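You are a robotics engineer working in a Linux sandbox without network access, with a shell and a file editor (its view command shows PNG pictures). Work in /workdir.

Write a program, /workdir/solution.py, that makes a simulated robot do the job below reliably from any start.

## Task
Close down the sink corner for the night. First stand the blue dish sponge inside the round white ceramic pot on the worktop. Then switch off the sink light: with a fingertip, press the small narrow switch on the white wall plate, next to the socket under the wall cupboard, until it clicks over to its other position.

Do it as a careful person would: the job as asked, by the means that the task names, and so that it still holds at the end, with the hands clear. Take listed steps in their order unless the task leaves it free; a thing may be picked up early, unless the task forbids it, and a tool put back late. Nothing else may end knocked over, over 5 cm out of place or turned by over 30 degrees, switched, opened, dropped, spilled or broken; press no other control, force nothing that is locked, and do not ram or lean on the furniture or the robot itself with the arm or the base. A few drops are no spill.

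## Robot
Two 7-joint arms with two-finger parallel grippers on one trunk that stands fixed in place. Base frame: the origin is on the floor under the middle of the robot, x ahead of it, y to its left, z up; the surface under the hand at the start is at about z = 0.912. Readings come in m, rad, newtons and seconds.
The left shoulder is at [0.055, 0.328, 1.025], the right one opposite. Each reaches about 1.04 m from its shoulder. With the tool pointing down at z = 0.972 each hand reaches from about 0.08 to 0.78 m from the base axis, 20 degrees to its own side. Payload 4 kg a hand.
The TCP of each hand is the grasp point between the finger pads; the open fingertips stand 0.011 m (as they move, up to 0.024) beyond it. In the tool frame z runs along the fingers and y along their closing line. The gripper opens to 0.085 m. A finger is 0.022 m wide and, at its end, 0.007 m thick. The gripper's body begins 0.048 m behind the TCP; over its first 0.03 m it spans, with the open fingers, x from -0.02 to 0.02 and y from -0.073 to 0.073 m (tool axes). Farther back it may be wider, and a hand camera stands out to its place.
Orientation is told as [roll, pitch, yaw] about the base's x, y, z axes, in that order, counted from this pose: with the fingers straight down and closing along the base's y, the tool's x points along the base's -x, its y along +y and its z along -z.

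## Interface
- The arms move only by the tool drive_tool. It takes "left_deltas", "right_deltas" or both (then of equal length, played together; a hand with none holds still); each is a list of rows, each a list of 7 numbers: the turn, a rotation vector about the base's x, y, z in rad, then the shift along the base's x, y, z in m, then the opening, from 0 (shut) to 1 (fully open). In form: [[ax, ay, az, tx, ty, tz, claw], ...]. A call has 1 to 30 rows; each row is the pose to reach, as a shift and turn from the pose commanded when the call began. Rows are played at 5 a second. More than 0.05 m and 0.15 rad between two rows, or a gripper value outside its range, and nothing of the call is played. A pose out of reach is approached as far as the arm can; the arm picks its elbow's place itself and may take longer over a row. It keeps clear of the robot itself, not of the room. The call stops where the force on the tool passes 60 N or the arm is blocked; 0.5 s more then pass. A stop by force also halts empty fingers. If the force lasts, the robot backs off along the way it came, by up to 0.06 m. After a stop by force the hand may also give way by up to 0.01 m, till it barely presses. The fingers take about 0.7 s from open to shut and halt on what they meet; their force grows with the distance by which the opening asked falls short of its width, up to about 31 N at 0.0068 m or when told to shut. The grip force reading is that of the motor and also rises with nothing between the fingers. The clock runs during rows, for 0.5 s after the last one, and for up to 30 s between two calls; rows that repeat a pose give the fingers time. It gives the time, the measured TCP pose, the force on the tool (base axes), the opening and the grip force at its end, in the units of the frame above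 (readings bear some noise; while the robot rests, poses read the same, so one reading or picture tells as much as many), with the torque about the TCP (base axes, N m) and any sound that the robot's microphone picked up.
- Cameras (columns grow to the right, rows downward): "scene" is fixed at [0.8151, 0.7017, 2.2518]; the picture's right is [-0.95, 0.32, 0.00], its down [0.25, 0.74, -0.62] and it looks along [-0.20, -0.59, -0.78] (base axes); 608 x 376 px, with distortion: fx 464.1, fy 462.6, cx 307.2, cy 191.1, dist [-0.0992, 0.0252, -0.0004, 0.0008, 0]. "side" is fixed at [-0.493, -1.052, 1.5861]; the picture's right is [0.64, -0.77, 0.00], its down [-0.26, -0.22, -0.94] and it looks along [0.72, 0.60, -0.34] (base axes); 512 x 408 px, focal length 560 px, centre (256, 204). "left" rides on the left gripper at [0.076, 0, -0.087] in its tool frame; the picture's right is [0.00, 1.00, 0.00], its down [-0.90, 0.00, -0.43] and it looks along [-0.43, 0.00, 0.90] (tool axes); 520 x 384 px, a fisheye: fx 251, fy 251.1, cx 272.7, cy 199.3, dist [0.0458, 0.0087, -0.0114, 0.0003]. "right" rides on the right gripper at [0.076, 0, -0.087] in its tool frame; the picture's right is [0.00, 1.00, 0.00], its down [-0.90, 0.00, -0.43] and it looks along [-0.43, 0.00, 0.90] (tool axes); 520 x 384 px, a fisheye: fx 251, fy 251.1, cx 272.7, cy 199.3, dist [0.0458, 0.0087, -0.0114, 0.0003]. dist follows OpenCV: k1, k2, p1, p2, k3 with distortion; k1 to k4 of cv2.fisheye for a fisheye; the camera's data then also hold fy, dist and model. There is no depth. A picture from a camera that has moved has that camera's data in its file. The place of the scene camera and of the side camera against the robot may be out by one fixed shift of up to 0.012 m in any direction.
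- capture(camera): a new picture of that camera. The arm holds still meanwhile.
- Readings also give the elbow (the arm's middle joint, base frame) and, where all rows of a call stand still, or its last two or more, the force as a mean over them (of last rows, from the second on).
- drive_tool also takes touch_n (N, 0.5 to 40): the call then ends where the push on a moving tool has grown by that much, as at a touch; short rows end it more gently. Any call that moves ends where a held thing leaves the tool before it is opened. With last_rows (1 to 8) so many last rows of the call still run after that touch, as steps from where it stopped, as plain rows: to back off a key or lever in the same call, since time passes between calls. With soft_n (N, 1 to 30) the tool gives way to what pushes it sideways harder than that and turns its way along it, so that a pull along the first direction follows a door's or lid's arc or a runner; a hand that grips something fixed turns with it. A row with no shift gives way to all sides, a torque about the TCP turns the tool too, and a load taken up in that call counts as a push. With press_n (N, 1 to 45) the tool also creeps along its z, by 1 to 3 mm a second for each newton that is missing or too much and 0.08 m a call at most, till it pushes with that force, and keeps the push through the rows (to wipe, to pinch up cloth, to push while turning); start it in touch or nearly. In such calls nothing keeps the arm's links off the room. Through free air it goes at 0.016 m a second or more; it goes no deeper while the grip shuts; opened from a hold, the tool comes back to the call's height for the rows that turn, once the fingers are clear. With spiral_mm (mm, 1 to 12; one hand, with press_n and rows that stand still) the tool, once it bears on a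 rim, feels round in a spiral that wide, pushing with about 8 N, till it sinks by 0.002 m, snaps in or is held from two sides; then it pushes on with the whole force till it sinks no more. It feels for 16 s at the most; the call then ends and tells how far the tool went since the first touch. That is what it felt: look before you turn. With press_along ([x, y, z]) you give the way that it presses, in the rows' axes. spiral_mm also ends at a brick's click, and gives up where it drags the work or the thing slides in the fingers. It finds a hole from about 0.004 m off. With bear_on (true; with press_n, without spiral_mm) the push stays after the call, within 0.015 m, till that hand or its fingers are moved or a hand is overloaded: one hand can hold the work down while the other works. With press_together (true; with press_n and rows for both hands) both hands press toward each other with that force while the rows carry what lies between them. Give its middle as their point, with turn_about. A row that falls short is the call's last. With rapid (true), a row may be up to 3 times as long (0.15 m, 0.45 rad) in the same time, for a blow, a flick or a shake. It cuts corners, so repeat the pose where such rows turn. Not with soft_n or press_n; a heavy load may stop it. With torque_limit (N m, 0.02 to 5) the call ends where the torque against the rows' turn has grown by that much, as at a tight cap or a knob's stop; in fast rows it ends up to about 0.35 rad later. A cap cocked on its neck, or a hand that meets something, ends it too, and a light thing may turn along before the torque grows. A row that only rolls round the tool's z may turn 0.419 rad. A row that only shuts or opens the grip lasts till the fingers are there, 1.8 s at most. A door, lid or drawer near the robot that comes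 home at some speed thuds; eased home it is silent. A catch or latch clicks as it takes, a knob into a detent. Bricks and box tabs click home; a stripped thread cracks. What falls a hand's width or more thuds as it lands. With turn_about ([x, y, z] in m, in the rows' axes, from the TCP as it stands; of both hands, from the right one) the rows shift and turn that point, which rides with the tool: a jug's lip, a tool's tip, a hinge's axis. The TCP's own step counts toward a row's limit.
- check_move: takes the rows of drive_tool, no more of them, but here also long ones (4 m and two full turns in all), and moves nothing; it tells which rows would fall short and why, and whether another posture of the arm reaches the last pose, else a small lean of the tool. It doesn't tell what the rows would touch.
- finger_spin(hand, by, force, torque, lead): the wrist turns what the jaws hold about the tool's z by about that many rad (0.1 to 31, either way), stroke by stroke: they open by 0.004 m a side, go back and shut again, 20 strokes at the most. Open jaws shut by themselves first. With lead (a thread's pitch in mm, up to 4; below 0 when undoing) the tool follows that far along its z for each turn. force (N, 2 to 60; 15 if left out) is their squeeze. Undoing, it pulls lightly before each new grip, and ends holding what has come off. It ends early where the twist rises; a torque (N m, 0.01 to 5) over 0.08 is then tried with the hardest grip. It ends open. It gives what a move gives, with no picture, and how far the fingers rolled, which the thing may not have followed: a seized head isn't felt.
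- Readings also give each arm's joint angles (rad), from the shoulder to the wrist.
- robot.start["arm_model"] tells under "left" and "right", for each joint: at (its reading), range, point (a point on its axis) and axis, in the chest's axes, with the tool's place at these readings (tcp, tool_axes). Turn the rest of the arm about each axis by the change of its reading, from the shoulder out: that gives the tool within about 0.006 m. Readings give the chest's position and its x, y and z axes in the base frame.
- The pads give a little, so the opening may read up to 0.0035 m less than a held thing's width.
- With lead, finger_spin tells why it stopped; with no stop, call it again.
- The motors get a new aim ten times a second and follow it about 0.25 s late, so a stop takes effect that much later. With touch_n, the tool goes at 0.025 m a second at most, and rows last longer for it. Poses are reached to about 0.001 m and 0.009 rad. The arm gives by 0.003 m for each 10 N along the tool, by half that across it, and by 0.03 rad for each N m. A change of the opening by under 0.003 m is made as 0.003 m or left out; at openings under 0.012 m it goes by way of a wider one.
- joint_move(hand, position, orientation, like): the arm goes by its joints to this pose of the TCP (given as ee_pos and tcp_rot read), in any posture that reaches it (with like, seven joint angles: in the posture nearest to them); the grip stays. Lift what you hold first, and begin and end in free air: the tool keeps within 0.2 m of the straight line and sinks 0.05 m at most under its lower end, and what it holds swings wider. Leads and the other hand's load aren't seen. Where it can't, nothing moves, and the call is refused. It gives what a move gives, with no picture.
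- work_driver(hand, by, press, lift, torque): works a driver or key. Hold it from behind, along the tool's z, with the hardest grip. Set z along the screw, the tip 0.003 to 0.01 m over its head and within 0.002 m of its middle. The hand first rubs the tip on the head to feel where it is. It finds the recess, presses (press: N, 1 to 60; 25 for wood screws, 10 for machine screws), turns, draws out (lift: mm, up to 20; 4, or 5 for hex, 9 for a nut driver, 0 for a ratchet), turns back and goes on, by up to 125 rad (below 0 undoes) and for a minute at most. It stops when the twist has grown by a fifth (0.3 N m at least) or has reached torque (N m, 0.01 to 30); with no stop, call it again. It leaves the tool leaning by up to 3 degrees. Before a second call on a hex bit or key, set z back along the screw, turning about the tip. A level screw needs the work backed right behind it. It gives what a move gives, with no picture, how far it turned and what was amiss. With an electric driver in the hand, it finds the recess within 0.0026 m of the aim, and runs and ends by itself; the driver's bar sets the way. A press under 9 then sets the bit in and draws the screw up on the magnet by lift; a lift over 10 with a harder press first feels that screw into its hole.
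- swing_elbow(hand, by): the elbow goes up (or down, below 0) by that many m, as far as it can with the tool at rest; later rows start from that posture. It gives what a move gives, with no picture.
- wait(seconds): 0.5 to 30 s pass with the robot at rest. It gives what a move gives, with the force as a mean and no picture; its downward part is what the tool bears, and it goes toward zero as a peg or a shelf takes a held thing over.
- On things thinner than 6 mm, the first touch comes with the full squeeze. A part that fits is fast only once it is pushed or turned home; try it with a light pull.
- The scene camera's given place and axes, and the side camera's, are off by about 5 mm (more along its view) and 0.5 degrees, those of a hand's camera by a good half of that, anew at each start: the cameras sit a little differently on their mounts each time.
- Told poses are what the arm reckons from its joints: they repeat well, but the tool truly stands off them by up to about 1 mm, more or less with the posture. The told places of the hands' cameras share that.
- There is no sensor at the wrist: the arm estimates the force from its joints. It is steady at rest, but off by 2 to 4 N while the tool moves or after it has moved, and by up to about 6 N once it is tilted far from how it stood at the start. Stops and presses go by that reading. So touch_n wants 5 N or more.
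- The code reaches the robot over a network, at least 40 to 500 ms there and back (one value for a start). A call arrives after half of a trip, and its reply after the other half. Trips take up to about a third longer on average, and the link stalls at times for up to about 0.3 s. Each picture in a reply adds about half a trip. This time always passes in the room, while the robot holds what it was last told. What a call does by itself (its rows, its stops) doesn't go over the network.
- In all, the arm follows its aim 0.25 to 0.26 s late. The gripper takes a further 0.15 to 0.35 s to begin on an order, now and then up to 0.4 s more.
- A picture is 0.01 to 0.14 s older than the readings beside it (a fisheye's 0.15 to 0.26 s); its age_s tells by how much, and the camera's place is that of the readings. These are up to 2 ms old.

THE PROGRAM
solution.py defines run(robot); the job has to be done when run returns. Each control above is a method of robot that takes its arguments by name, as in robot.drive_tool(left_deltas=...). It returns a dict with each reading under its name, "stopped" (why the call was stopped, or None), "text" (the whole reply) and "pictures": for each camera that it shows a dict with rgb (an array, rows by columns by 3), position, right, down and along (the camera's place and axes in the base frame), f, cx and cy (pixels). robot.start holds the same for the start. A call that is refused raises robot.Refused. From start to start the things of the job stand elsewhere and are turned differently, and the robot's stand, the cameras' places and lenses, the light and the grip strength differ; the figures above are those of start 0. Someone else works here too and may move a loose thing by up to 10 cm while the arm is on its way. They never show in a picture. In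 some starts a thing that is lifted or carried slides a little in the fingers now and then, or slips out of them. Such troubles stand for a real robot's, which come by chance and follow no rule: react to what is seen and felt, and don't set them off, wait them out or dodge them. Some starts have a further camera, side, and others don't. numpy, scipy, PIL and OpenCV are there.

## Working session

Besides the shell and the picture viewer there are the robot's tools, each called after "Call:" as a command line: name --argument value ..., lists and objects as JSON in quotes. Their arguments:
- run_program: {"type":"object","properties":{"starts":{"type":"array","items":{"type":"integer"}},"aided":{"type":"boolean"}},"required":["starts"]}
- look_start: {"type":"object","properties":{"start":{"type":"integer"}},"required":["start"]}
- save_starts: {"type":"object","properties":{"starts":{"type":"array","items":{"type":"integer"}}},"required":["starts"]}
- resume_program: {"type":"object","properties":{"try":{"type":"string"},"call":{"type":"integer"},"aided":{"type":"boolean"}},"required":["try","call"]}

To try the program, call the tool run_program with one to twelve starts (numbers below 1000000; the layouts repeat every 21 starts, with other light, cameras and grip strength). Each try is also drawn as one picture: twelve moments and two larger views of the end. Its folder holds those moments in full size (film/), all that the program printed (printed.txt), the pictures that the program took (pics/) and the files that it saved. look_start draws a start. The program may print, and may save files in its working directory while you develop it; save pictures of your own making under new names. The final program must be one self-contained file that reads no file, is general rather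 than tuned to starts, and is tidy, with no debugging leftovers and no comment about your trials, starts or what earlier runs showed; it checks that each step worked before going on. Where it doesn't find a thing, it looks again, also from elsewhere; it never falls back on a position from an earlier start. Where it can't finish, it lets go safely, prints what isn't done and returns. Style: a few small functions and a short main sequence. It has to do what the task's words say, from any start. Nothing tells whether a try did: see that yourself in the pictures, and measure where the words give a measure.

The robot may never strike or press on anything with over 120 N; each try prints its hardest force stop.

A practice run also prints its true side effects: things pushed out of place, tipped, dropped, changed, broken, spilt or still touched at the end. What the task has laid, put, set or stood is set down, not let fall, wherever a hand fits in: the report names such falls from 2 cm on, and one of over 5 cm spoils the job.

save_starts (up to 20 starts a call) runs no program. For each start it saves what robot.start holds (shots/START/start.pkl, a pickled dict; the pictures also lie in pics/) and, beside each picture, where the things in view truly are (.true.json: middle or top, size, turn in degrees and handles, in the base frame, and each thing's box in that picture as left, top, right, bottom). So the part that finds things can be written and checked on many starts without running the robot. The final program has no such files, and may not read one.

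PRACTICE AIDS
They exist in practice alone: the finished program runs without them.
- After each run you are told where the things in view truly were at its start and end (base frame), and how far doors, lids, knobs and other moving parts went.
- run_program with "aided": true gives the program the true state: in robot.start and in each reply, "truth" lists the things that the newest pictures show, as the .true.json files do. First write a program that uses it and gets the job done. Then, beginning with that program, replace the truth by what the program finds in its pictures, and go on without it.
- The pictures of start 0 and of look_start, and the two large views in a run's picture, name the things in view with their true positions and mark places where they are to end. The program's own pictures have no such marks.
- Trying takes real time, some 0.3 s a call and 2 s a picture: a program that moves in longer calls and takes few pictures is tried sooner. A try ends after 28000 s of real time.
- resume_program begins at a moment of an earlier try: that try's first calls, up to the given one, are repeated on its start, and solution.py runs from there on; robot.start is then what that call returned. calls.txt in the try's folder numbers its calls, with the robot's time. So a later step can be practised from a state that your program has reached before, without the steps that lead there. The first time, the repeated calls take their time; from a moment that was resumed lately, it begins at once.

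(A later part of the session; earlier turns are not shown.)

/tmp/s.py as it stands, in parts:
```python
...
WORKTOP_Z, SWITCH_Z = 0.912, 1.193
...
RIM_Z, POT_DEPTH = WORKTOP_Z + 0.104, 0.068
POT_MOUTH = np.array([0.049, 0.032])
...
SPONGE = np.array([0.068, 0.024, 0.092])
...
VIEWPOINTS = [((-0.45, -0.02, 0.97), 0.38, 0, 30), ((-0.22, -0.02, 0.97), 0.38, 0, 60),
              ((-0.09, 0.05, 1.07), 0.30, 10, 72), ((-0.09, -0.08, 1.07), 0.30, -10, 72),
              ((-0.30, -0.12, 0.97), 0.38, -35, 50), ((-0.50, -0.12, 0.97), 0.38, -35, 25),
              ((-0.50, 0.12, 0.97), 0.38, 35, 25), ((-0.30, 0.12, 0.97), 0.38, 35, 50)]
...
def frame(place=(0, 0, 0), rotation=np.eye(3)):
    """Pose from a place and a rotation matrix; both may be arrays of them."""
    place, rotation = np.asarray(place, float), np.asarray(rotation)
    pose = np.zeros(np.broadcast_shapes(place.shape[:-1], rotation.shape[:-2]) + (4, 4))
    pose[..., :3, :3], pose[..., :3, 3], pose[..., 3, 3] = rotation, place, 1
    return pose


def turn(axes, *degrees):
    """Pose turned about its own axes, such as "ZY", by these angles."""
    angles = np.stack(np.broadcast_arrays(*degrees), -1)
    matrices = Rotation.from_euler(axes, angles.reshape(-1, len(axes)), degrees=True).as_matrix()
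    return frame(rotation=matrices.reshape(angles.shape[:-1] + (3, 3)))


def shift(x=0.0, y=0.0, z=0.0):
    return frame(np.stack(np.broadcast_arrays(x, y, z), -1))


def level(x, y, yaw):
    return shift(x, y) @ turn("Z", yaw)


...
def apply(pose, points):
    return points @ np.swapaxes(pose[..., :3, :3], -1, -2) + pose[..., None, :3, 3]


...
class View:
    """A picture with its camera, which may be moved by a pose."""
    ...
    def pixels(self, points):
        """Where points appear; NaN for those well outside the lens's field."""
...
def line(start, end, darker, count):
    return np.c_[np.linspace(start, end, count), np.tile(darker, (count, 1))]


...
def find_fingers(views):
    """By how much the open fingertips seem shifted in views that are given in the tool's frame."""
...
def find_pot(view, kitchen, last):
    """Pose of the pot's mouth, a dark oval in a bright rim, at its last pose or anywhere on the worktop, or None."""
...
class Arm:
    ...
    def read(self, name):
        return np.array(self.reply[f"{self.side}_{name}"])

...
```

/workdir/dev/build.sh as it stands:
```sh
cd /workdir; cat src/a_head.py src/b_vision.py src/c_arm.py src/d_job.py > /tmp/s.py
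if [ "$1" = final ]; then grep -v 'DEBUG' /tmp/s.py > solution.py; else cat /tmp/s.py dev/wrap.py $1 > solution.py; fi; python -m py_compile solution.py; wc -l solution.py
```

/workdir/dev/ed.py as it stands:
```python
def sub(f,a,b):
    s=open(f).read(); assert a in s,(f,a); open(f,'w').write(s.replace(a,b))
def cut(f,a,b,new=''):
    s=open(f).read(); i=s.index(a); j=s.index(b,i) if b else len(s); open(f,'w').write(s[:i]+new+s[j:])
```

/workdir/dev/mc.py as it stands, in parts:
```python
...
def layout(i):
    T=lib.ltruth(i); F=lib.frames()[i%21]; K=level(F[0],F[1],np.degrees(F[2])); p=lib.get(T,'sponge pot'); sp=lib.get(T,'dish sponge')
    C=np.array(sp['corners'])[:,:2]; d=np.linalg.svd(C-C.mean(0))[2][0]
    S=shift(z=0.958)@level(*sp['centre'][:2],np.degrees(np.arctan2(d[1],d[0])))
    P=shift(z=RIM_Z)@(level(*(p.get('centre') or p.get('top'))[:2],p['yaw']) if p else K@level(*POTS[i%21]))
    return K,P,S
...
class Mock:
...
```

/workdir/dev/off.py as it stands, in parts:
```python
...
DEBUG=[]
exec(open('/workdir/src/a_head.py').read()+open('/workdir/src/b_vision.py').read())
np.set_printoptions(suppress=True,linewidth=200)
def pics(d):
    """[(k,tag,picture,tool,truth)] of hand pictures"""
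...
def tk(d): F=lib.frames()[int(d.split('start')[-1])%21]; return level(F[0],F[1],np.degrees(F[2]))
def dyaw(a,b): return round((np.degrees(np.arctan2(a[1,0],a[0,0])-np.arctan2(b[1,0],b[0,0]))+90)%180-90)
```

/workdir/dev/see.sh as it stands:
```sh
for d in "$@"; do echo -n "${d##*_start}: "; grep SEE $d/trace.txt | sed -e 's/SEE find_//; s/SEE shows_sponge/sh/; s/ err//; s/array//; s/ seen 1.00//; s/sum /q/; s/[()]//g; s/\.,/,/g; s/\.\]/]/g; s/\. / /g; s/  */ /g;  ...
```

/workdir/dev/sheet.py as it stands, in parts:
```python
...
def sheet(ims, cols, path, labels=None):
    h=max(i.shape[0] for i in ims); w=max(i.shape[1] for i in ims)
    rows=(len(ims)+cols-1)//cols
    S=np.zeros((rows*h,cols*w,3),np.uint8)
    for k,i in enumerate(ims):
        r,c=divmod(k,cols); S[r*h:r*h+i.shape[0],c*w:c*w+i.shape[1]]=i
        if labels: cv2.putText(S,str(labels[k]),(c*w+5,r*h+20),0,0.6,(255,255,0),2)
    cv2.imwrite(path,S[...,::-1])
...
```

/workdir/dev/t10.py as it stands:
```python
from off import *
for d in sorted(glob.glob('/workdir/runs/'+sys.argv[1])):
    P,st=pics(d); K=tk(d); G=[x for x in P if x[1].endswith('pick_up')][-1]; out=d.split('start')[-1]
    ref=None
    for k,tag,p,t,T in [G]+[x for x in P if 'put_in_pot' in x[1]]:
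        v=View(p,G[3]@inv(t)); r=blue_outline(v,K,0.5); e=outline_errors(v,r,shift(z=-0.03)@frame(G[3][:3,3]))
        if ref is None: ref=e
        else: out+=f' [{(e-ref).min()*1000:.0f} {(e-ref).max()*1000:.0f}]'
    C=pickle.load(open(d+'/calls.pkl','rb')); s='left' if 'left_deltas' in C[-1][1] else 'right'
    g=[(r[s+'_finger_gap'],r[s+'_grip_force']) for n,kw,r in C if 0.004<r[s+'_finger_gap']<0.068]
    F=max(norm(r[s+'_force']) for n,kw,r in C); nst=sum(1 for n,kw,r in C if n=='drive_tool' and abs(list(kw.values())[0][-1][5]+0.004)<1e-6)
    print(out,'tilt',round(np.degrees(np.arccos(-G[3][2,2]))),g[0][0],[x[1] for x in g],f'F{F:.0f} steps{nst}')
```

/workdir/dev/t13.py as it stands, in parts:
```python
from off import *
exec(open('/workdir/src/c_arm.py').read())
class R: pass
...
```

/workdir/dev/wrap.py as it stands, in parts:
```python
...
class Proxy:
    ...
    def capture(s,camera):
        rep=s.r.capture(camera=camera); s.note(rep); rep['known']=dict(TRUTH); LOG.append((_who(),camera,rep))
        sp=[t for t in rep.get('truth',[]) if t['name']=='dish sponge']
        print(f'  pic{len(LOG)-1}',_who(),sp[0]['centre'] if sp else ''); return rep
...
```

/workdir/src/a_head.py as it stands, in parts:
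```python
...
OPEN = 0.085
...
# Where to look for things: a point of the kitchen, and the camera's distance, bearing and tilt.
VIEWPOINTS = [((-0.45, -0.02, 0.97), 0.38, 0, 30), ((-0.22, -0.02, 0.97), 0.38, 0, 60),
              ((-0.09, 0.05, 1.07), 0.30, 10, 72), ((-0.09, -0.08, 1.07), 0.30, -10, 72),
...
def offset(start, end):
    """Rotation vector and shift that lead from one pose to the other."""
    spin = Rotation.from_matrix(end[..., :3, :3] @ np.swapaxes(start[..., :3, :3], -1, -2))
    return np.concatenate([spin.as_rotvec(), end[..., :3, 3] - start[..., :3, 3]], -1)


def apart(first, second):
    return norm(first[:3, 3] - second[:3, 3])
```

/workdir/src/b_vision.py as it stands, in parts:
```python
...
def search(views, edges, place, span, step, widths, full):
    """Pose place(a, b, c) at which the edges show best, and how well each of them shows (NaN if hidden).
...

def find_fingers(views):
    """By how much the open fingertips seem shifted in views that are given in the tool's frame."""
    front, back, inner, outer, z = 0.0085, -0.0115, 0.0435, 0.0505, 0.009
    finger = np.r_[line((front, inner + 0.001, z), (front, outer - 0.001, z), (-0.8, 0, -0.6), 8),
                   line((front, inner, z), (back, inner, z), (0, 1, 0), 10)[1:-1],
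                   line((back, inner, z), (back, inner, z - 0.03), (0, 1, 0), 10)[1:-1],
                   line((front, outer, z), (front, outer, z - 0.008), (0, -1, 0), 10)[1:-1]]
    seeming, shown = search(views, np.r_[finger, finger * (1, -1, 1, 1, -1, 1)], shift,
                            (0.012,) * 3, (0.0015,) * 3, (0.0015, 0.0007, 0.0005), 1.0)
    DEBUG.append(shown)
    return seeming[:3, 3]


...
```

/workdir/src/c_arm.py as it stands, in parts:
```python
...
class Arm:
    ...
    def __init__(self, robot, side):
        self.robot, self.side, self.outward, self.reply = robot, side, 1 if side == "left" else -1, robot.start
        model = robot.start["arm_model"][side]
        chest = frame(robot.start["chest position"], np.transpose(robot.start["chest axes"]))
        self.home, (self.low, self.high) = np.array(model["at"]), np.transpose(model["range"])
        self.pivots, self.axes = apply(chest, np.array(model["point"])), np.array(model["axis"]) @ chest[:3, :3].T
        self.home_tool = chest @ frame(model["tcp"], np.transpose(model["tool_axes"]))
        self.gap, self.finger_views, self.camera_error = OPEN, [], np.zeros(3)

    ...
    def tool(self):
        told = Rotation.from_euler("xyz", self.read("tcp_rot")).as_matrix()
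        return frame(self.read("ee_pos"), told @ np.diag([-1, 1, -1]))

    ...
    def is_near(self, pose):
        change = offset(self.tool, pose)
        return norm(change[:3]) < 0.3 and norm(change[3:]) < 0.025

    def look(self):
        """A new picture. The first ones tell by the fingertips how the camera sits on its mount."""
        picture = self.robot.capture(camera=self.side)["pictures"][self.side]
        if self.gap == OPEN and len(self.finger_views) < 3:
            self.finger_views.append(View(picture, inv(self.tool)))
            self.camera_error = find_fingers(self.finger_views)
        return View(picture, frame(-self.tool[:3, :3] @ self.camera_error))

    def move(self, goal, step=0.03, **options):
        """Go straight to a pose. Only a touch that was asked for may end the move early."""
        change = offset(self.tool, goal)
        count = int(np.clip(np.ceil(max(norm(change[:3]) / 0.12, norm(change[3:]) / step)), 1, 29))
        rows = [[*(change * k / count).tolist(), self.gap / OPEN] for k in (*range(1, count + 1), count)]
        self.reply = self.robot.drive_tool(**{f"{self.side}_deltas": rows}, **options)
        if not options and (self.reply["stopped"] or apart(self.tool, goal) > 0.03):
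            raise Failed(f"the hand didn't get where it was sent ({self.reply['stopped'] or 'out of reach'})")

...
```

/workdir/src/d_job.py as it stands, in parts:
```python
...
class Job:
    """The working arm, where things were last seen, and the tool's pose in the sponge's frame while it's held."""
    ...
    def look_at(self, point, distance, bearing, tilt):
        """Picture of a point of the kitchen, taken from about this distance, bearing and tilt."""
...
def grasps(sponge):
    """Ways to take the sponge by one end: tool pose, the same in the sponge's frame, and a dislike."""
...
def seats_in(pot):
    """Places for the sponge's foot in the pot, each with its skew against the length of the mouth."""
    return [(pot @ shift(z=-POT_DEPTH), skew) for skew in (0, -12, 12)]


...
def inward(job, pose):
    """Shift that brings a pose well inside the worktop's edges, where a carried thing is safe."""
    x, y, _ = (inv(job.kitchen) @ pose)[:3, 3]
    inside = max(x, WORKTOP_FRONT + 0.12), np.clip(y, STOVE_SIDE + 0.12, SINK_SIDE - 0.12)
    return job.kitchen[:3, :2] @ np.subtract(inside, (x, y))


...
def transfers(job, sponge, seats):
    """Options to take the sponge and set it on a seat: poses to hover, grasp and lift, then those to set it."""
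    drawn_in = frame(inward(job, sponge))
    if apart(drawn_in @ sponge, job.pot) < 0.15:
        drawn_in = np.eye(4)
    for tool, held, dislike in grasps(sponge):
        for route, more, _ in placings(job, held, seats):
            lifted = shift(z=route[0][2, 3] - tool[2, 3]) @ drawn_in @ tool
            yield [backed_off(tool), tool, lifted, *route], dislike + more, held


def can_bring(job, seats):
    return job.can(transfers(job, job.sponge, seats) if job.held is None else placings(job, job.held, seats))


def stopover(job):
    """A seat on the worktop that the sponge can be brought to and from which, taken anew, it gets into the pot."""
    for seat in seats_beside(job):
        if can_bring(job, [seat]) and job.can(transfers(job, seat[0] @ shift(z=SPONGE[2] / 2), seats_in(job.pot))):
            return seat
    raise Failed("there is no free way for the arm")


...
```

```bash
cd /workdir && bash dev/see.sh runs/013_start110 runs/013_start112 runs/013_start114 runs/013_start107 | cut -c1-1500; cd dev; python t10.py '013_*'; sed -n 14,75p ../runs/013_start110/trace.txt | grep -v plan | cut -c1-130
```

```text
110: kitchen [1.025 0.003 0 ] 53.73523|kitchen [1.028 0.028 0 ] 99.99644|pot None 0.51/1.0|sponge [0.555 -0.113 0.958] [1.2, 15.6, 7.4]|pot [0.88 0.114 1.016] 1.26/1.0|sh False -580 32 899|pot [0.887 0.118 1.016] 1.18/1.0L|sponge [0.553 -0.113 0.958] [0.5, 12.3, 3.0]|sh True -5 -5 3|pot [0.875 0.105 1.016] 1.41/0.8|pot [0.874 0.11 1.016] 1.08/0.9L|pot [0.872 0.105 1.016] 1.47/0.9L|pot [0.874 0.106 1.016] 1.34/0.9L|pot [0.876 0.11 1.016] 1.08/0.9L|pot [0.864 0.107 1.016] 1.54/0.8L|sponge None [9.2, 14.2, 8.7]|sh True -15 -9 35|plate [1.03 0.029 1.199] q0.84|
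112: kitchen [0.8 -0.556 0 ] 37.06572|kitchen [0.817 -0.55 0 ] 81.52597|pot None 0.56/1.0|sponge [0.214 -0.629 0.958] [1.8, 16.2, 7.7]|pot None 0.67/1.0|pot None 0.53/1.0|pot None 0.86/1.0|pot [0.712 -0.47 1.016] 1.35/1.0|sh False None|pot None 0.46/1.0|sponge [0.213 -0.629 0.958] [0.6, 6.8, 6.7]|sh True -2 1 21|pot [0.712 -0.47 1.016] 1.49/1.0L|pot [0.707 -0.474 1.016] 1.80/0.6L|sponge None [7.7, 6.5, 5.5]|sh True -8 -1 16|plate [0.818 -0.56 1.193] q0.79|
114: kitchen [1.039 0.019 0 ] 53.36658|kitchen [1.042 0.019 0 ] 105.21659|pot [0.708 0.088 1.016] 1.71/1.0|sponge [0.587 0.073 0.958] [1.3, 14.1, 7.7]|sh False -120 4 145|pot [0.707 0.087 1.016] 1.78/1.0L|sponge [0.584 0.07 0.958] [0.4, 16.1, 7.3]|sh True -2 -1 5|pot [0.707 0.087 1.016] 1.86/1.0L|pot [0.705 0.086 1.016] 1.86/0.9L|sponge [0.712 0.09 0.946] [8.4, 9.8, 4.5]|sh True -6 -3 3|plate [1.046 0.017 1.195] q0.84|
107: kitchen [0.864 -0.475 0 ] 76.1536|kitchen [0.864 -0.475 0 ] 120.029106|pot [0.347 -0.451 1.016] 1.93/1.0|sponge [0.458 -0.646 0.958] [0.8, 8.4, 6.0]|sh False -193 -16 245|pot [0.348 -0.448 1.016] 1.85/1.0L|sponge [0.456 -0.642 0.958] [0.4, 15.9, 7.3]|sh True -3 0 15|pot [0.349 -0.452 1.016] 1.90/1.0L|pot [0.349 -0.45 1.016] 1.96/0.9L|sponge [0.347 -0.445 0.946] [15.3, 7.4, 13.1]|sh True -3 -4 2|plate [0.867 -0.466 1.193] q0.86|
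105 [-0 0] [-2 0] tilt 45 0.0544 [2.2, 2.1, 2.3, 2.1, 2.0] F12 steps5
106 [-1 1] [-1 1] tilt 45 0.0545 [2.1, 2.3, 2.2, 2.7, 2.4, 2.1] F9 steps5
107 [-1 3] [-1 2] tilt 15 0.0123 [12.0, 12.0, 12.0, 11.8, 12.4, 0.0, 0.0] F4 steps6
108 [-1 2] [-3 3] tilt 30 0.0129 [11.1, 11.1, 11.0, 10.6, 11.1, 0.1, 0.0] F4 steps6
109 [-1 0] [-5 0] tilt 55 0.0523 [2.1, 2.1, 2.5, 1.8, 2.5] F6 steps5
110 [-3 1] [-4 1] [-6 0] [-3 2] [-5 0] [-11 -0] tilt 63 0.0127 [10.4, 9.9, 10.2, 10.9, 10.0, 10.9, 10.8, 10.9, 10.7, 0.1, 0.1] F8 steps7
111 [-1 1] [-4 1] tilt 45 0.0125 [11.9, 11.6, 11.6, 11.7, 11.7, 0.1, 0.0] F7 steps5
112 [-1 1] [-18 2] tilt 63 0.0549 [2.0, 1.5, 1.7, 1.5, 2.0] F6 steps5
113 [-2 1] [-1 2] tilt 15 0.0116 [13.3, 13.7, 13.0, 12.9, 13.1, 0.0, 0.0] F5 steps5
114 [-1 0] [-2 2] tilt 30 0.0547 [2.0, 1.9, 1.9, 1.8, 2.5] F8 steps6
115 [-1 0] [-7 1] tilt 30 0.0529 [2.4, 2.1, 2.7, 2.2, 3.2] F8 steps5
116 [-1 2] [-6 2] tilt 45 0.0127 [10.8, 11.6, 10.7, 10.7, 11.2, 0.0, 0.0] F6 steps6
  pic2 look_at 
SEE find_kitchen err [1.028 0.028 0.   ] 99.99644
SEE find_pot err None 0.51/1.0
SEE find_sponge err [ 0.555 -0.113  0.958] [1.2, 15.6, 7.4]
SEE find_pot err [0.88  0.114 1.016] 1.26/1.0
SEE shows_sponge err False -580 32 899
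  c12 36.5 pick_up/close_in [0.4842, -0.1117, 1.1016] (-2, 63) F[-0.4, 0.5, -0.6] g0.0852/0.1 q[ 0.8  0.1 -0.2  2.2  1.5  0.9 -2.1
  pic3 pick_up/close_in 
SEE find_pot err [0.887 0.118 1.016] 1.18/1.0L
SEE find_sponge err [ 0.553 -0.113  0.958] [0.5, 12.3, 3.0]
  c14 39.9 pick_up [0.481, -0.1087, 1.1] (-3, 63) F[-0.7, 0.5, -0.8] g0.0852/0.0 q[ 0.8  0.1 -0.2  2.2  1.5  0.9 -2.1]
  c15 46.1 pick_up/feel_to [0.553, -0.113, 0.9951] (-3, 63) F[-1.7, 0.2, -0.7] g0.0852/0.0 q[ 0.7  0.4 -0.1  2.2  2.   0.9 -2.6]
  pic4 pick_up 
SEE shows_sponge err True -5 -5 3
  c17 49.5 pick_up/grip [0.5527, -0.1128, 0.9951] (-3, 63) F[0.6, 0.7, -0.3] g0.0127/10.4 q[ 0.7  0.4 -0.1  2.2  2.   0.9 -2.6]
  pic5 pick_up 
  c19 52.2 pick_up [0.5517, -0.0861, 1.1208] (-3, 63) F[0.5, -0.2, -1.0] g0.0127/9.9 q[ 0.7  0.2 -0.2  2.   1.5  0.8 -2. ]
  c20 55.0 put_in_pot/close_in [0.7074, 0.0766, 1.1198] (13, 63) F[0.4, -0.8, -0.2] g0.0127/10.2 q[ 0.6  0.6 -0.2  1.4  1.4  0.5 -
  pic6 put_in_pot/close_in 
SEE find_pot err [0.875 0.105 1.016] 1.41/0.8
  c22 57.7 put_in_pot/close_in [0.701, 0.0414, 1.121] (20, 63) F[0.0, 1.7, 0.0] g0.0127/10.9 q[ 0.5  0.5 -0.2  1.6  1.5  0.3 -1.6]
  pic7 put_in_pot/close_in 
SEE find_pot err [0.874 0.11  1.016] 1.08/0.9L
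  c24 59.8 put_in_pot/close_in [0.6903, 0.095, 1.121] (5, 63) F[-0.4, 0.0, -0.8] g0.0127/10.0 q[ 0.8  0.6 -0.2  1.3  1.3  0.8 -1.6
  pic8 put_in_pot/close_in 
SEE find_pot err [0.872 0.105 1.016] 1.47/0.9L
  c26 61.6 put_in_pot/close_in [0.6961, 0.0473, 1.1204] (18, 63) F[1.9, 1.0, 0.3] g0.0127/10.9 q[ 0.5  0.5 -0.3  1.5  1.5  0.4 -1.
  pic9 put_in_pot/close_in 
SEE find_pot err [0.874 0.106 1.016] 1.34/0.9L
  c28 63.5 put_in_pot/close_in [0.6921, 0.0749, 1.1205] (10, 63) F[0.3, 0.4, -1.0] g0.0127/10.8 q[ 0.6  0.6 -0.3  1.4  1.5  0.7 -1
  pic10 put_in_pot/close_in 
SEE find_pot err [0.876 0.11  1.016] 1.08/0.9L
  c30 66.4 put_in_pot/set_down [0.8759, 0.11, 1.1201] (5, 63) F[0.3, 0.0, -1.4] g0.0127/10.9 q[ 0.6  1.1 -0.4  0.3  1.1  0.9 -0.9]
  c31 71.2 put_in_pot/set_down/feel_to [0.8749, 0.1096, 1.0316] (4, 63) F[0.0, 0.2, 0.4] g0.0127/10.7 q[ 0.6  1.1 -0.3  0.6  1.3  
  pic11 put_in_pot/set_down 
  c33 73.1 put_in_pot/set_down/grip [0.875, 0.1095, 1.0311] (4, 63) F[-0.2, -0.5, 0.0] g0.0341/0.1 q[ 0.6  1.1 -0.3  0.6  1.3  0.7
  c34 75.9 put_in_pot/set_down [0.8047, 0.104, 1.1375] (4, 63) F[-0.6, 1.3, 0.0] g0.0335/0.1 q[ 0.6  0.9 -0.3  0.8  1.2  0.8 -1.2]
  c35 77.8 put_in_pot/set_down/grip [0.805, 0.1041, 1.1368] (5, 63) F[0.3, -0.5, -1.3] g0.0852/0.0 q[ 0.6  0.9 -0.3  0.8  1.2  0.8
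  pic12  
SEE find_pot err [0.864 0.107 1.016] 1.54/0.8L
SEE find_sponge err None [9.2, 14.2, 8.7]
SEE shows_sponge err True -15 -9 35
  c37 80.6 grip [0.805, 0.104, 1.137] (5, 63) F[0.0, -0.5, -1.4] g0.0/20.3 q[ 0.6  0.9 -0.3  0.8  1.2  0.8 -1.2]
  c38 83.2 locate_plate/look_at [0.867, -0.0212, 1.1902] (10, 88) F[-1.3, 0.9, -0.1] g0.0/20.5 q[ 0.4  0.7 -0.2  1.3  2.5  0.6 -2.
  pic13 locate_plate/look_at 
SEE find_plate err [1.03  0.029 1.199] sum 0.84 seen 1.00
  c40 85.8 push_lever [0.98, 0.0211, 1.2305] (16, 100) F[-1.8, -0.4, -0.3] g0.0/20.5 q[ 0.3  1.1 -0.3  0.6  2.8  0.4 -2.5]
  c41 89.9 push_lever [1.0069, 0.0216, 1.2301] (17, 100) F[-2.3, 0.5, 1.2] g0.0/20.2 q[ 0.3  1.2 -0.3  0.4  2.7  0.2 -2.5] stopped
  c42 91.0 push_lever [1.0024, 0.0213, 1.2294] (17, 100) F[-1.9, 2.0, -0.1] g0.0/19.8 q[ 0.3  1.2 -0.3  0.4  2.8  0.3 -2.5]
  c43 92.2 push_lever [1.0021, 0.0215, 1.226] (17, 100) F[-1.7, 1.0, 0.3] g0.0/20.5 q[ 0.3  1.2 -0.3  0.4  2.8  0.3 -2.5]
```

```bash
cd /workdir/dev && cat > t14.py <<'E'
from off import *
d=sys.argv[1]; P,st=pics(d); K=tk(d); true=shift(z=RIM_Z)@level(*map(float,sys.argv[2].split(',')))
fv=[View(p,inv(t)) for k,tag,p,t,T in P[:3]]
print([ (find_fingers([v])*1000).round(1) for v in fv]); e=find_fingers(fv); print(e*1000,np.nanmean(DEBUG[-1]))
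ims=[];lab=[]
for k,tag,p,t,T in P:
    if k in map(int,sys.argv[3].split(',')):
        v=View(p,frame(-t[:3,:3]@e)); pot=find_pot(v,K,true); im=cv2.resize(p['rgb'],None,fx=3,fy=3,interpolation=cv2.INTER_CUBIC)
        ring=turn("Z",np.arange(0,360,10))[:,:3,0]*np.append(POT_MOUTH,0)
        for pose,c in((true,(0,255,0)),(pot,(255,0,0))):
            if pose is not None:
                for u in v.pixels(apply(pose,ring)): cv2.circle(im,tuple((u*3+1).round().astype(int).tolist()),1,c,-1)
        u=(v.pixels(true[:3,3])*3).astype(int); x0=np.clip(u[0]-250,0,1060); y0=np.clip(u[1]-180,0,750)
        ims.append(im[y0:y0+400,x0:x0+500]); lab.append(f'{k} {None if pot is None else ((pot-true)[:2,3]*1000).round()} {None if pot is None else dyaw(pot,true)}')
lib.sheet(ims,3,'/workdir/dev/log.png',lab)
E
python t14.py /workdir/runs/013_start110 0.865,0.107,16 2,3,6,7,10,12
```

```text
[array([-0.5, -2.7,  5.8]), array([ 3. , -2. ,  2.2]), array([-4.8, -6. , 12.2])]
[-0.33333333 -3.5         6.33333333] 0.1873963
```

View /workdir/dev/log.png

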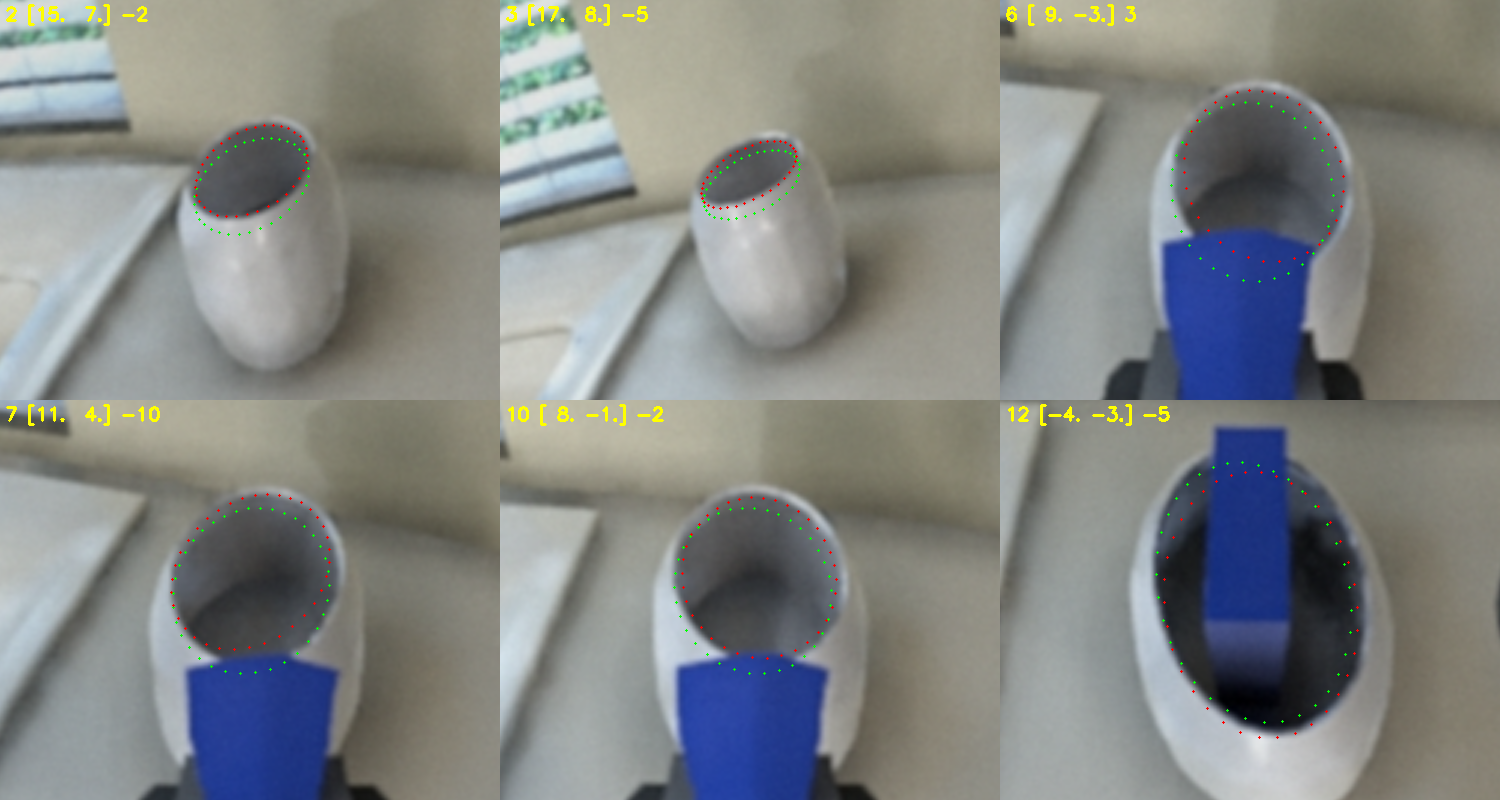

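```bash
cd /workdir/dev && cat > t15.py <<'E'
from off import *
ims=[];lab=[]
front, back, inner, outer, z = 0.0085, -0.0115, 0.0435, 0.0505, 0.009
finger = np.r_[line((front, inner + 0.001, z), (front, outer - 0.001, z), (-0.8, 0, -0.6), 8),
               line((front, inner, z), (back, inner, z), (0, 1, 0), 10)[1:-1],
               line((back, inner, z), (back, inner, z - 0.03), (0, 1, 0), 10)[1:-1],
               line((front, outer, z), (front, outer, z - 0.008), (0, -1, 0), 10)[1:-1]]
F=np.r_[finger, finger * (1, -1, 1, 1, -1, 1)][:,:3]
for d in sorted(glob.glob('/workdir/runs/013_*')):
    P,st=pics(d); fv=[View(p,inv(t)) for k,tag,p,t,T in P[:3]]; o=d[-3:]
    for v in [[x] for x in fv]+[fv]:
        e=find_fingers(v); o+=f' {(e*1000).round(1)} q{np.nanmean(DEBUG[-1]):.2f}'
    print(o)
    if d[-3:] in('110','111'):
        for v,x in zip(fv,P):
            im=x[2]['rgb'].copy()
            for u in v.pixels(F+e): cv2.circle(im,tuple(u.round().astype(int).tolist()),0,(255,0,0),-1)
            ims.append(im); lab.append(d[-3:])
lib.sheet(ims,3,'/workdir/dev/log.png',lab)
E
python t15.py
```

```text
105 [-1.  -1.3 -0.8] q0.36 [-1.5 -1.7 -0.5] q0.37 [-4.7 -3.3  2.8] q0.23 [-1.3 -1.7 -0.8] q0.30
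106 [-1.   2.2  4.8] q0.35 [-0.7  2.3  3.8] q0.39 [-1.2  2.3  4.7] q0.28 [-1.   2.3  4.5] q0.33
107 [1.8 0.2 1.3] q0.37 [1.8 0.  1.5] q0.42 [-5.2 -3.7 11. ] q0.18 [1.8 0.  1.5] q0.32
108 [-3.5 -1.   4.7] q0.36 [-4.  -1.   5.7] q0.21 [-3.8 -1.   4.5] q0.46 [-3.8 -1.   4.8] q0.33
109 [0.3 0.5 7.3] q0.36 [0.5 1.2 7.3] q0.37 [-3.7  2.7 12.5] q0.22 [0.2 0.8 7.7] q0.27
110 [-0.5 -2.7  5.8] q0.22 [ 3.  -2.   2.2] q0.32 [-4.8 -6.  12.2] q0.21 [-0.3 -3.5  6.3] q0.19
111 [ 0.   0.7 -1.8] q0.31 [-1.   0.8 -1.2] q0.32 [-1.   0.8 -1.8] q0.30 [-0.7  0.8 -1.7] q0.30
112 [0.5 1.2 6.5] q0.34 [0.8 1.3 6.2] q0.33 [0.7 1.2 6.3] q0.33 [0.7 1.2 6.3] q0.33
113 [ 0.5 -0.7  3.3] q0.33 [ 0.  -0.7  4. ] q0.27 [-3.3  0.8  8.7] q0.14 [ 0.  -0.7  3.8] q0.24
114 [-3.8 -0.8  8.8] q0.40 [-3.5 -0.7  9. ] q0.40 [-3.8 -0.7  8.5] q0.35 [-3.7 -0.7  8.7] q0.37
115 [1.8 0.  1.7] q0.35 [1.8 0.2 1.5] q0.31 [-1.5 -1.5  6.7] q0.25 [1.7 0.2 1.7] q0.27
116 [-0.3  0.   1.8] q0.21 [0.2 0.  1.5] q0.34 [0.2 0.5 0.7] q0.42 [0.  0.2 1.3] q0.30
```

View /workdir/dev/log.png

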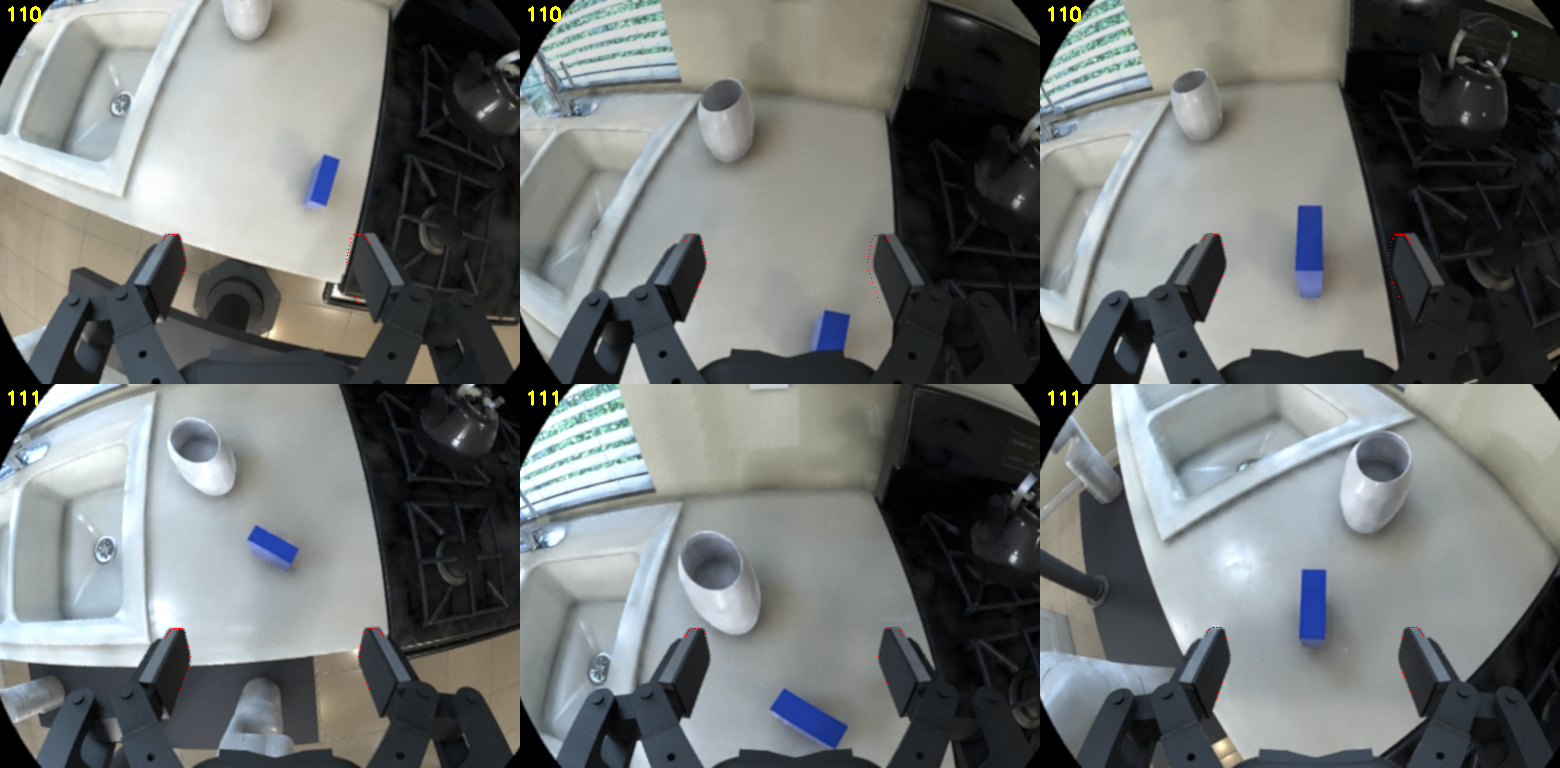

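```bash
cd /workdir/dev && python t14.py /workdir/runs/013_start112 0.712,-0.473,95 2,3,4,5,9,11; grep -B1 "pic[2345] " ../runs/013_start112/trace.txt | cut -c1-100
```

```text
[array([0.5, 1.2, 6.5]), array([0.8, 1.3, 6.2]), array([0.7, 1.2, 6.3])]
[0.66666667 1.16666667 6.33333333] 0.33336368
  c8 23.3 look_at [0.355, -0.5249, 1.1305] (-13, 60) F[0.5, 1.1, -0.8] g0.0853/0.1 q[ 0.1 -0.7  0.7 
  pic2 look_at 
--
  c11 30.6 survey/look_at [0.2541, -0.5368, 1.2238] (-19, 30) F[1.1, 0.9, -1.2] g0.0853/0.1 q[-0.2 -
  pic3 survey/look_at 
--
  c13 34.5 survey/look_at [0.3698, -0.5256, 1.1305] (-12, 60) F[0.9, 1.5, -0.2] g0.0853/0.1 q[ 0.2 -
  pic4 survey/look_at 
--
  c16 39.7 survey/look_at [0.5334, -0.512, 1.1346] (3, 72) F[1.2, 0.9, -1.1] g0.0853/0.0 q[ 1.1 -0.7
  pic5 survey/look_at 
```

View /workdir/dev/log.png

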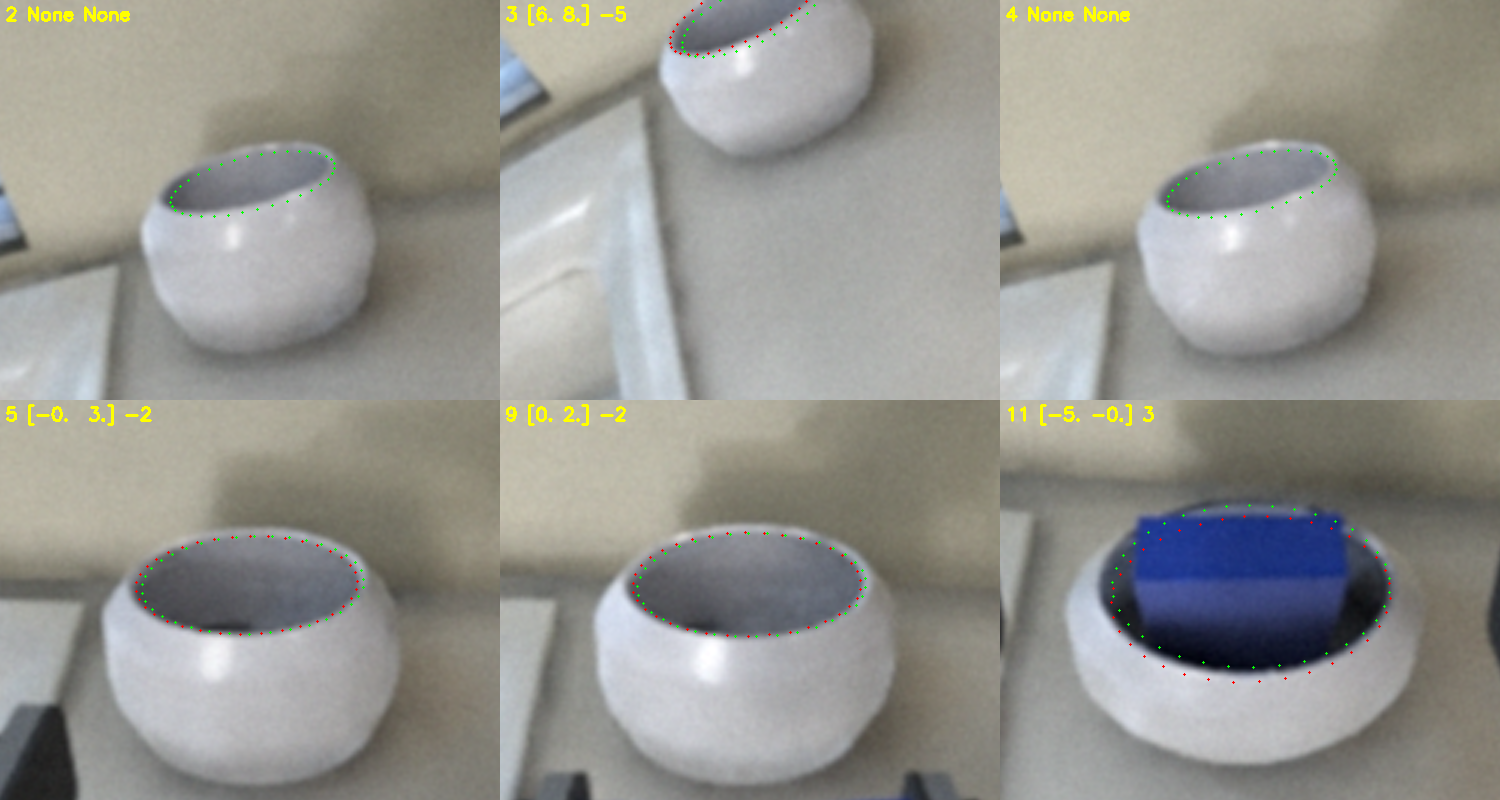

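```bash
cd /workdir && python - <<'E'
import sys; sys.path.insert(0,'dev')
from ed import *
a,b,c,d='src/a_head.py','src/b_vision.py','src/c_arm.py','src/d_job.py'
sub(b,'''def find_fingers(views):
    """By how much the open fingertips seem shifted in views that are given in the tool's frame."""''','''def find_fingers(view):
    """How well the open fingertips show in a view given in the tool's frame, and by how much they seem shifted."""''')
sub(b,"search(views, np.r_[finger,","search([view], np.r_[finger,")
sub(b,"    return seeming[:3, 3]\n","    return np.nansum(shown), seeming[:3, 3]\n")
sub(c,"self.gap, self.finger_views, self.camera_error = OPEN, [], np.zeros(3)","self.gap, self.finger_fits = OPEN, []")
cut(c,"    def look(self):","    def move(self",'''    def look(self):
        """A new picture. The clearest sight of the fingertips so far tells how the camera sits on its mount."""
        picture = self.robot.capture(camera=self.side)["pictures"][self.side]
        if self.gap == OPEN:
            self.finger_fits.append(find_fingers(View(picture, inv(self.tool))))
        _, error = max(self.finger_fits, key=lambda fit: fit[0])
        return View(picture, frame(-self.tool[:3, :3] @ error))

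''')
sub(c,'''        change = offset(self.tool, pose)
        return norm(change[:3]) < 0.3 and norm(change[3:]) < 0.025''','''        """Whether the camera would have much the same view from this pose."""
        angle = norm(offset(self.tool, pose)[:3])
        return angle < 0.35 and apart(self.tool, pose) < 0.025 + 0.15 * angle''')
sub(a,"[((-0.45, -0.02, 0.97), 0.38, 0, 30), ((-0.22, -0.02, 0.97), 0.38, 0, 60),","[((-0.45, -0.02, 0.97), 0.38, 0, 30), ((-0.22, 0.02, 0.97), 0.38, 0, 60),")
E
cd dev; cat > t15.py <<'E'
from off import *
for d in sorted(glob.glob('/workdir/runs/01[03]_*')):
    P,st=pics(d); F=[find_fingers(View(p,inv(t))) for k,tag,p,t,T in P if tag.endswith(('look_at','pick_up/close_in')) and 'plate' not in tag or k==[x[0] for x in P if x[1]=='pick_up'][0]]
    F.sort(key=lambda f:-f[0]); print(d.split('start')[-1],(F[0][1]*1000).round(1),*[f'q{q:.0f}:{norm(e-F[0][1])*1000:.1f}' for q,e in F])
E
python t15.py
```

```text
1003 [-0.2 -0.5  7. ] q23:0.0 q22:0.9 q21:1.6 q20:1.1
15207 [-1.2  0.8 -2.8] q28:0.0 q27:0.6 q19:1.1 q14:1.2
159001 [-3.2  1.3  7.8] q22:0.0 q21:0.3 q16:5.9 q16:0.4
2017 [-0.2  1.8 -1.7] q21:0.0 q20:0.5 q20:0.2 q17:0.6
260770 [ 1.8 -0.7  3.8] q27:0.0 q27:0.4 q26:0.2 q22:0.5
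26118 [ 1.7 -0.7  2. ] q29:0.0 q24:0.7 q22:0.8 q22:1.1
3331 [-3.2 -4.7  6.7] q22:0.0 q22:0.5 q20:0.6 q16:1.0
37009 [ 2.8  0.2 -3. ] q24:0.0 q24:0.5 q23:0.4 q22:0.6
4480 [-2.2  1.   4.5] q24:0.0 q23:0.7 q22:0.7 q22:0.4
471234 [1.7 1.7 2.7] q28:0.0 q23:0.2 q17:1.0 q17:1.5
48555 [ 5.3 -1.8 -0.5] q30:0.0 q28:0.6 q22:0.9 q15:1.9
982345 [-1.  -1.2  1.7] q26:0.0 q25:0.2 q24:0.4 q24:0.5
105 [-1.5 -1.7 -0.5] q24:0.0 q23:0.7 q15:4.9 q14:4.9
106 [-0.7  2.3  3.8] q25:0.0 q23:1.1 q22:1.2 q18:1.0
107 [1.8 0.  1.5] q26:0.0 q24:0.2 q11:12.4 q10:12.2
108 [-3.8 -1.   4.5] q29:0.0 q29:0.2 q23:0.4 q13:1.2
109 [0.5 1.2 7.3] q24:0.0 q23:0.7 q18:1.1 q14:6.8
110 [ 3.  -2.   2.2] q20:0.0 q19:0.6 q14:5.1 q13:13.3
111 [-1.   0.8 -1.2] q20:0.0 q20:1.2 q19:0.7 q18:0.2
112 [0.5 1.2 6.5] q22:0.0 q21:0.2 q21:0.3 q21:0.5 q20:0.8 q19:0.2 q19:0.5
113 [ 0.5 -0.7  3.3] q21:0.0 q17:0.8 q17:1.5 q9:6.7
114 [-3.5 -0.7  9. ] q26:0.0 q25:0.4 q23:0.7 q23:0.6
115 [1.8 0.  1.7] q22:0.0 q19:0.9 q19:0.2 q16:6.2
116 [0.2 0.5 0.7] q27:0.0 q25:0.9 q22:1.0 q13:1.4
```

```bash
cd /workdir/dev && cat > mc3.py <<'E'
import mc,sys
from mc import *
variant=sys.argv[1]
src=open('/workdir/src/d_job.py').read()
if 'p' in variant:
    src=src.replace('''    drawn_in = frame(inward(job, sponge))
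    if apart(drawn_in @ sponge, job.pot) < 0.15:
        drawn_in = np.eye(4)
    for tool, held, dislike in grasps(sponge):
''','''    x=(inv(job.kitchen)@sponge)[0,3]
    ways=[w for w in (inward(job, sponge),inward(job, sponge)-job.kitchen[:3,0]*max(x+0.48,0)) if min(apart(frame(k*w)@sponge,job.pot) for k in (0.4,0.7,1))>0.13]+[np.zeros(3)]
    for (tool, held, dislike),w in product(grasps(sponge),ways):
        drawn_in=frame(w)
''')
if 't' in variant: src=src.replace('72, 80)','72, 80, 90)')
exec(src,mc.__dict__)
ok=0;N=0;bad=[]
for seed in range(63):
    g=np.random.default_rng(seed); K,P,S=layout(seed%21); lying=1+(seed>=50)
    while 1:
        p=S[:3,3]+g.uniform()*(P-S)[:3,3]+g.normal(0,0.06,3); x,y,_=apply(inv(K),p)[0]
        if norm(p[:2]-P[:2,3])>0.11 and -0.62<x<-0.06 and -0.2<y<0.17: break
    rest=turn("XY",*[(0,0),(90,0),(0,90)][lying]); S=level(p[0],p[1],g.uniform(0,180))@shift(z=WORKTOP_Z+np.abs(rest[2,:3])@SPONGE/2)@rest
    r=Mock(seed%21,K,P,S); mc.find_kitchen=lambda v:K; job=mc.Job(r); job.look_at(*VIEWPOINTS[0]); job.pot,job.sponge=P,S; N+=1
    try: mc.can_bring(job,mc.seats_in(P)) or mc.stopover(job); ok+=1
    except Failed: bad.append((seed,round(float(x),2),round(float(y),2),round(float(norm(p[:2]-P[:2,3])),2)))
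print(variant,ok,N,bad)
E
export OMP_NUM_THREADS=1 OPENBLAS_NUM_THREADS=1; (python mc3.py x; python mc3.py t) > m1.txt & (python mc3.py p; python mc3.py pt) > m2.txt; wait; cat m1.txt m2.txt
```

```text
x 44 63 [(3, -0.22, 0.03, 0.19), (4, -0.37, -0.0, 0.14), (6, -0.26, -0.13, 0.2), (11, -0.35, 0.0, 0.13), (13, -0.32, 0.02, 0.24), (14, -0.32, -0.19, 0.15), (15, -0.41, -0.05, 0.14), (17, -0.4, -0.11, 0.18), (19, -0.42, -0.02, 0.15), (23, -0.33, -0.19, 0.29), (30, -0.22, 0.01, 0.13), (36, -0.44, 0.01, 0.13), (37, -0.33, -0.15, 0.13), (38, -0.32, -0.02, 0.14), (44, -0.42, -0.12, 0.18), (47, -0.24, -0.09, 0.19), (52, -0.38, 0.04, 0.11), (55, -0.33, -0.06, 0.24), (61, -0.46, -0.09, 0.21)]
t 46 63 [(3, -0.22, 0.03, 0.19), (4, -0.37, -0.0, 0.14), (6, -0.26, -0.13, 0.2), (11, -0.35, 0.0, 0.13), (13, -0.32, 0.02, 0.24), (14, -0.32, -0.19, 0.15), (15, -0.41, -0.05, 0.14), (17, -0.4, -0.11, 0.18), (19, -0.42, -0.02, 0.15), (23, -0.33, -0.19, 0.29), (30, -0.22, 0.01, 0.13), (37, -0.33, -0.15, 0.13), (38, -0.32, -0.02, 0.14), (44, -0.42, -0.12, 0.18), (47, -0.24, -0.09, 0.19), (52, -0.38, 0.04, 0.11), (55, -0.33, -0.06, 0.24)]
p 46 63 [(3, -0.22, 0.03, 0.19), (6, -0.26, -0.13, 0.2), (11, -0.35, 0.0, 0.13), (13, -0.32, 0.02, 0.24), (14, -0.32, -0.19, 0.15), (15, -0.41, -0.05, 0.14), (17, -0.4, -0.11, 0.18), (19, -0.42, -0.02, 0.15), (23, -0.33, -0.19, 0.29), (30, -0.22, 0.01, 0.13), (36, -0.44, 0.01, 0.13), (37, -0.33, -0.15, 0.13), (38, -0.32, -0.02, 0.14), (44, -0.42, -0.12, 0.18), (47, -0.24, -0.09, 0.19), (52, -0.38, 0.04, 0.11), (55, -0.33, -0.06, 0.24)]
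pt 47 63 [(3, -0.22, 0.03, 0.19), (6, -0.26, -0.13, 0.2), (11, -0.35, 0.0, 0.13), (13, -0.32, 0.02, 0.24), (14, -0.32, -0.19, 0.15), (15, -0.41, -0.05, 0.14), (17, -0.4, -0.11, 0.18), (19, -0.42, -0.02, 0.15), (23, -0.33, -0.19, 0.29), (30, -0.22, 0.01, 0.13), (37, -0.33, -0.15, 0.13), (38, -0.32, -0.02, 0.14), (44, -0.42, -0.12, 0.18), (47, -0.24, -0.09, 0.19), (52, -0.38, 0.04, 0.11), (55, -0.33, -0.06, 0.24)]
```

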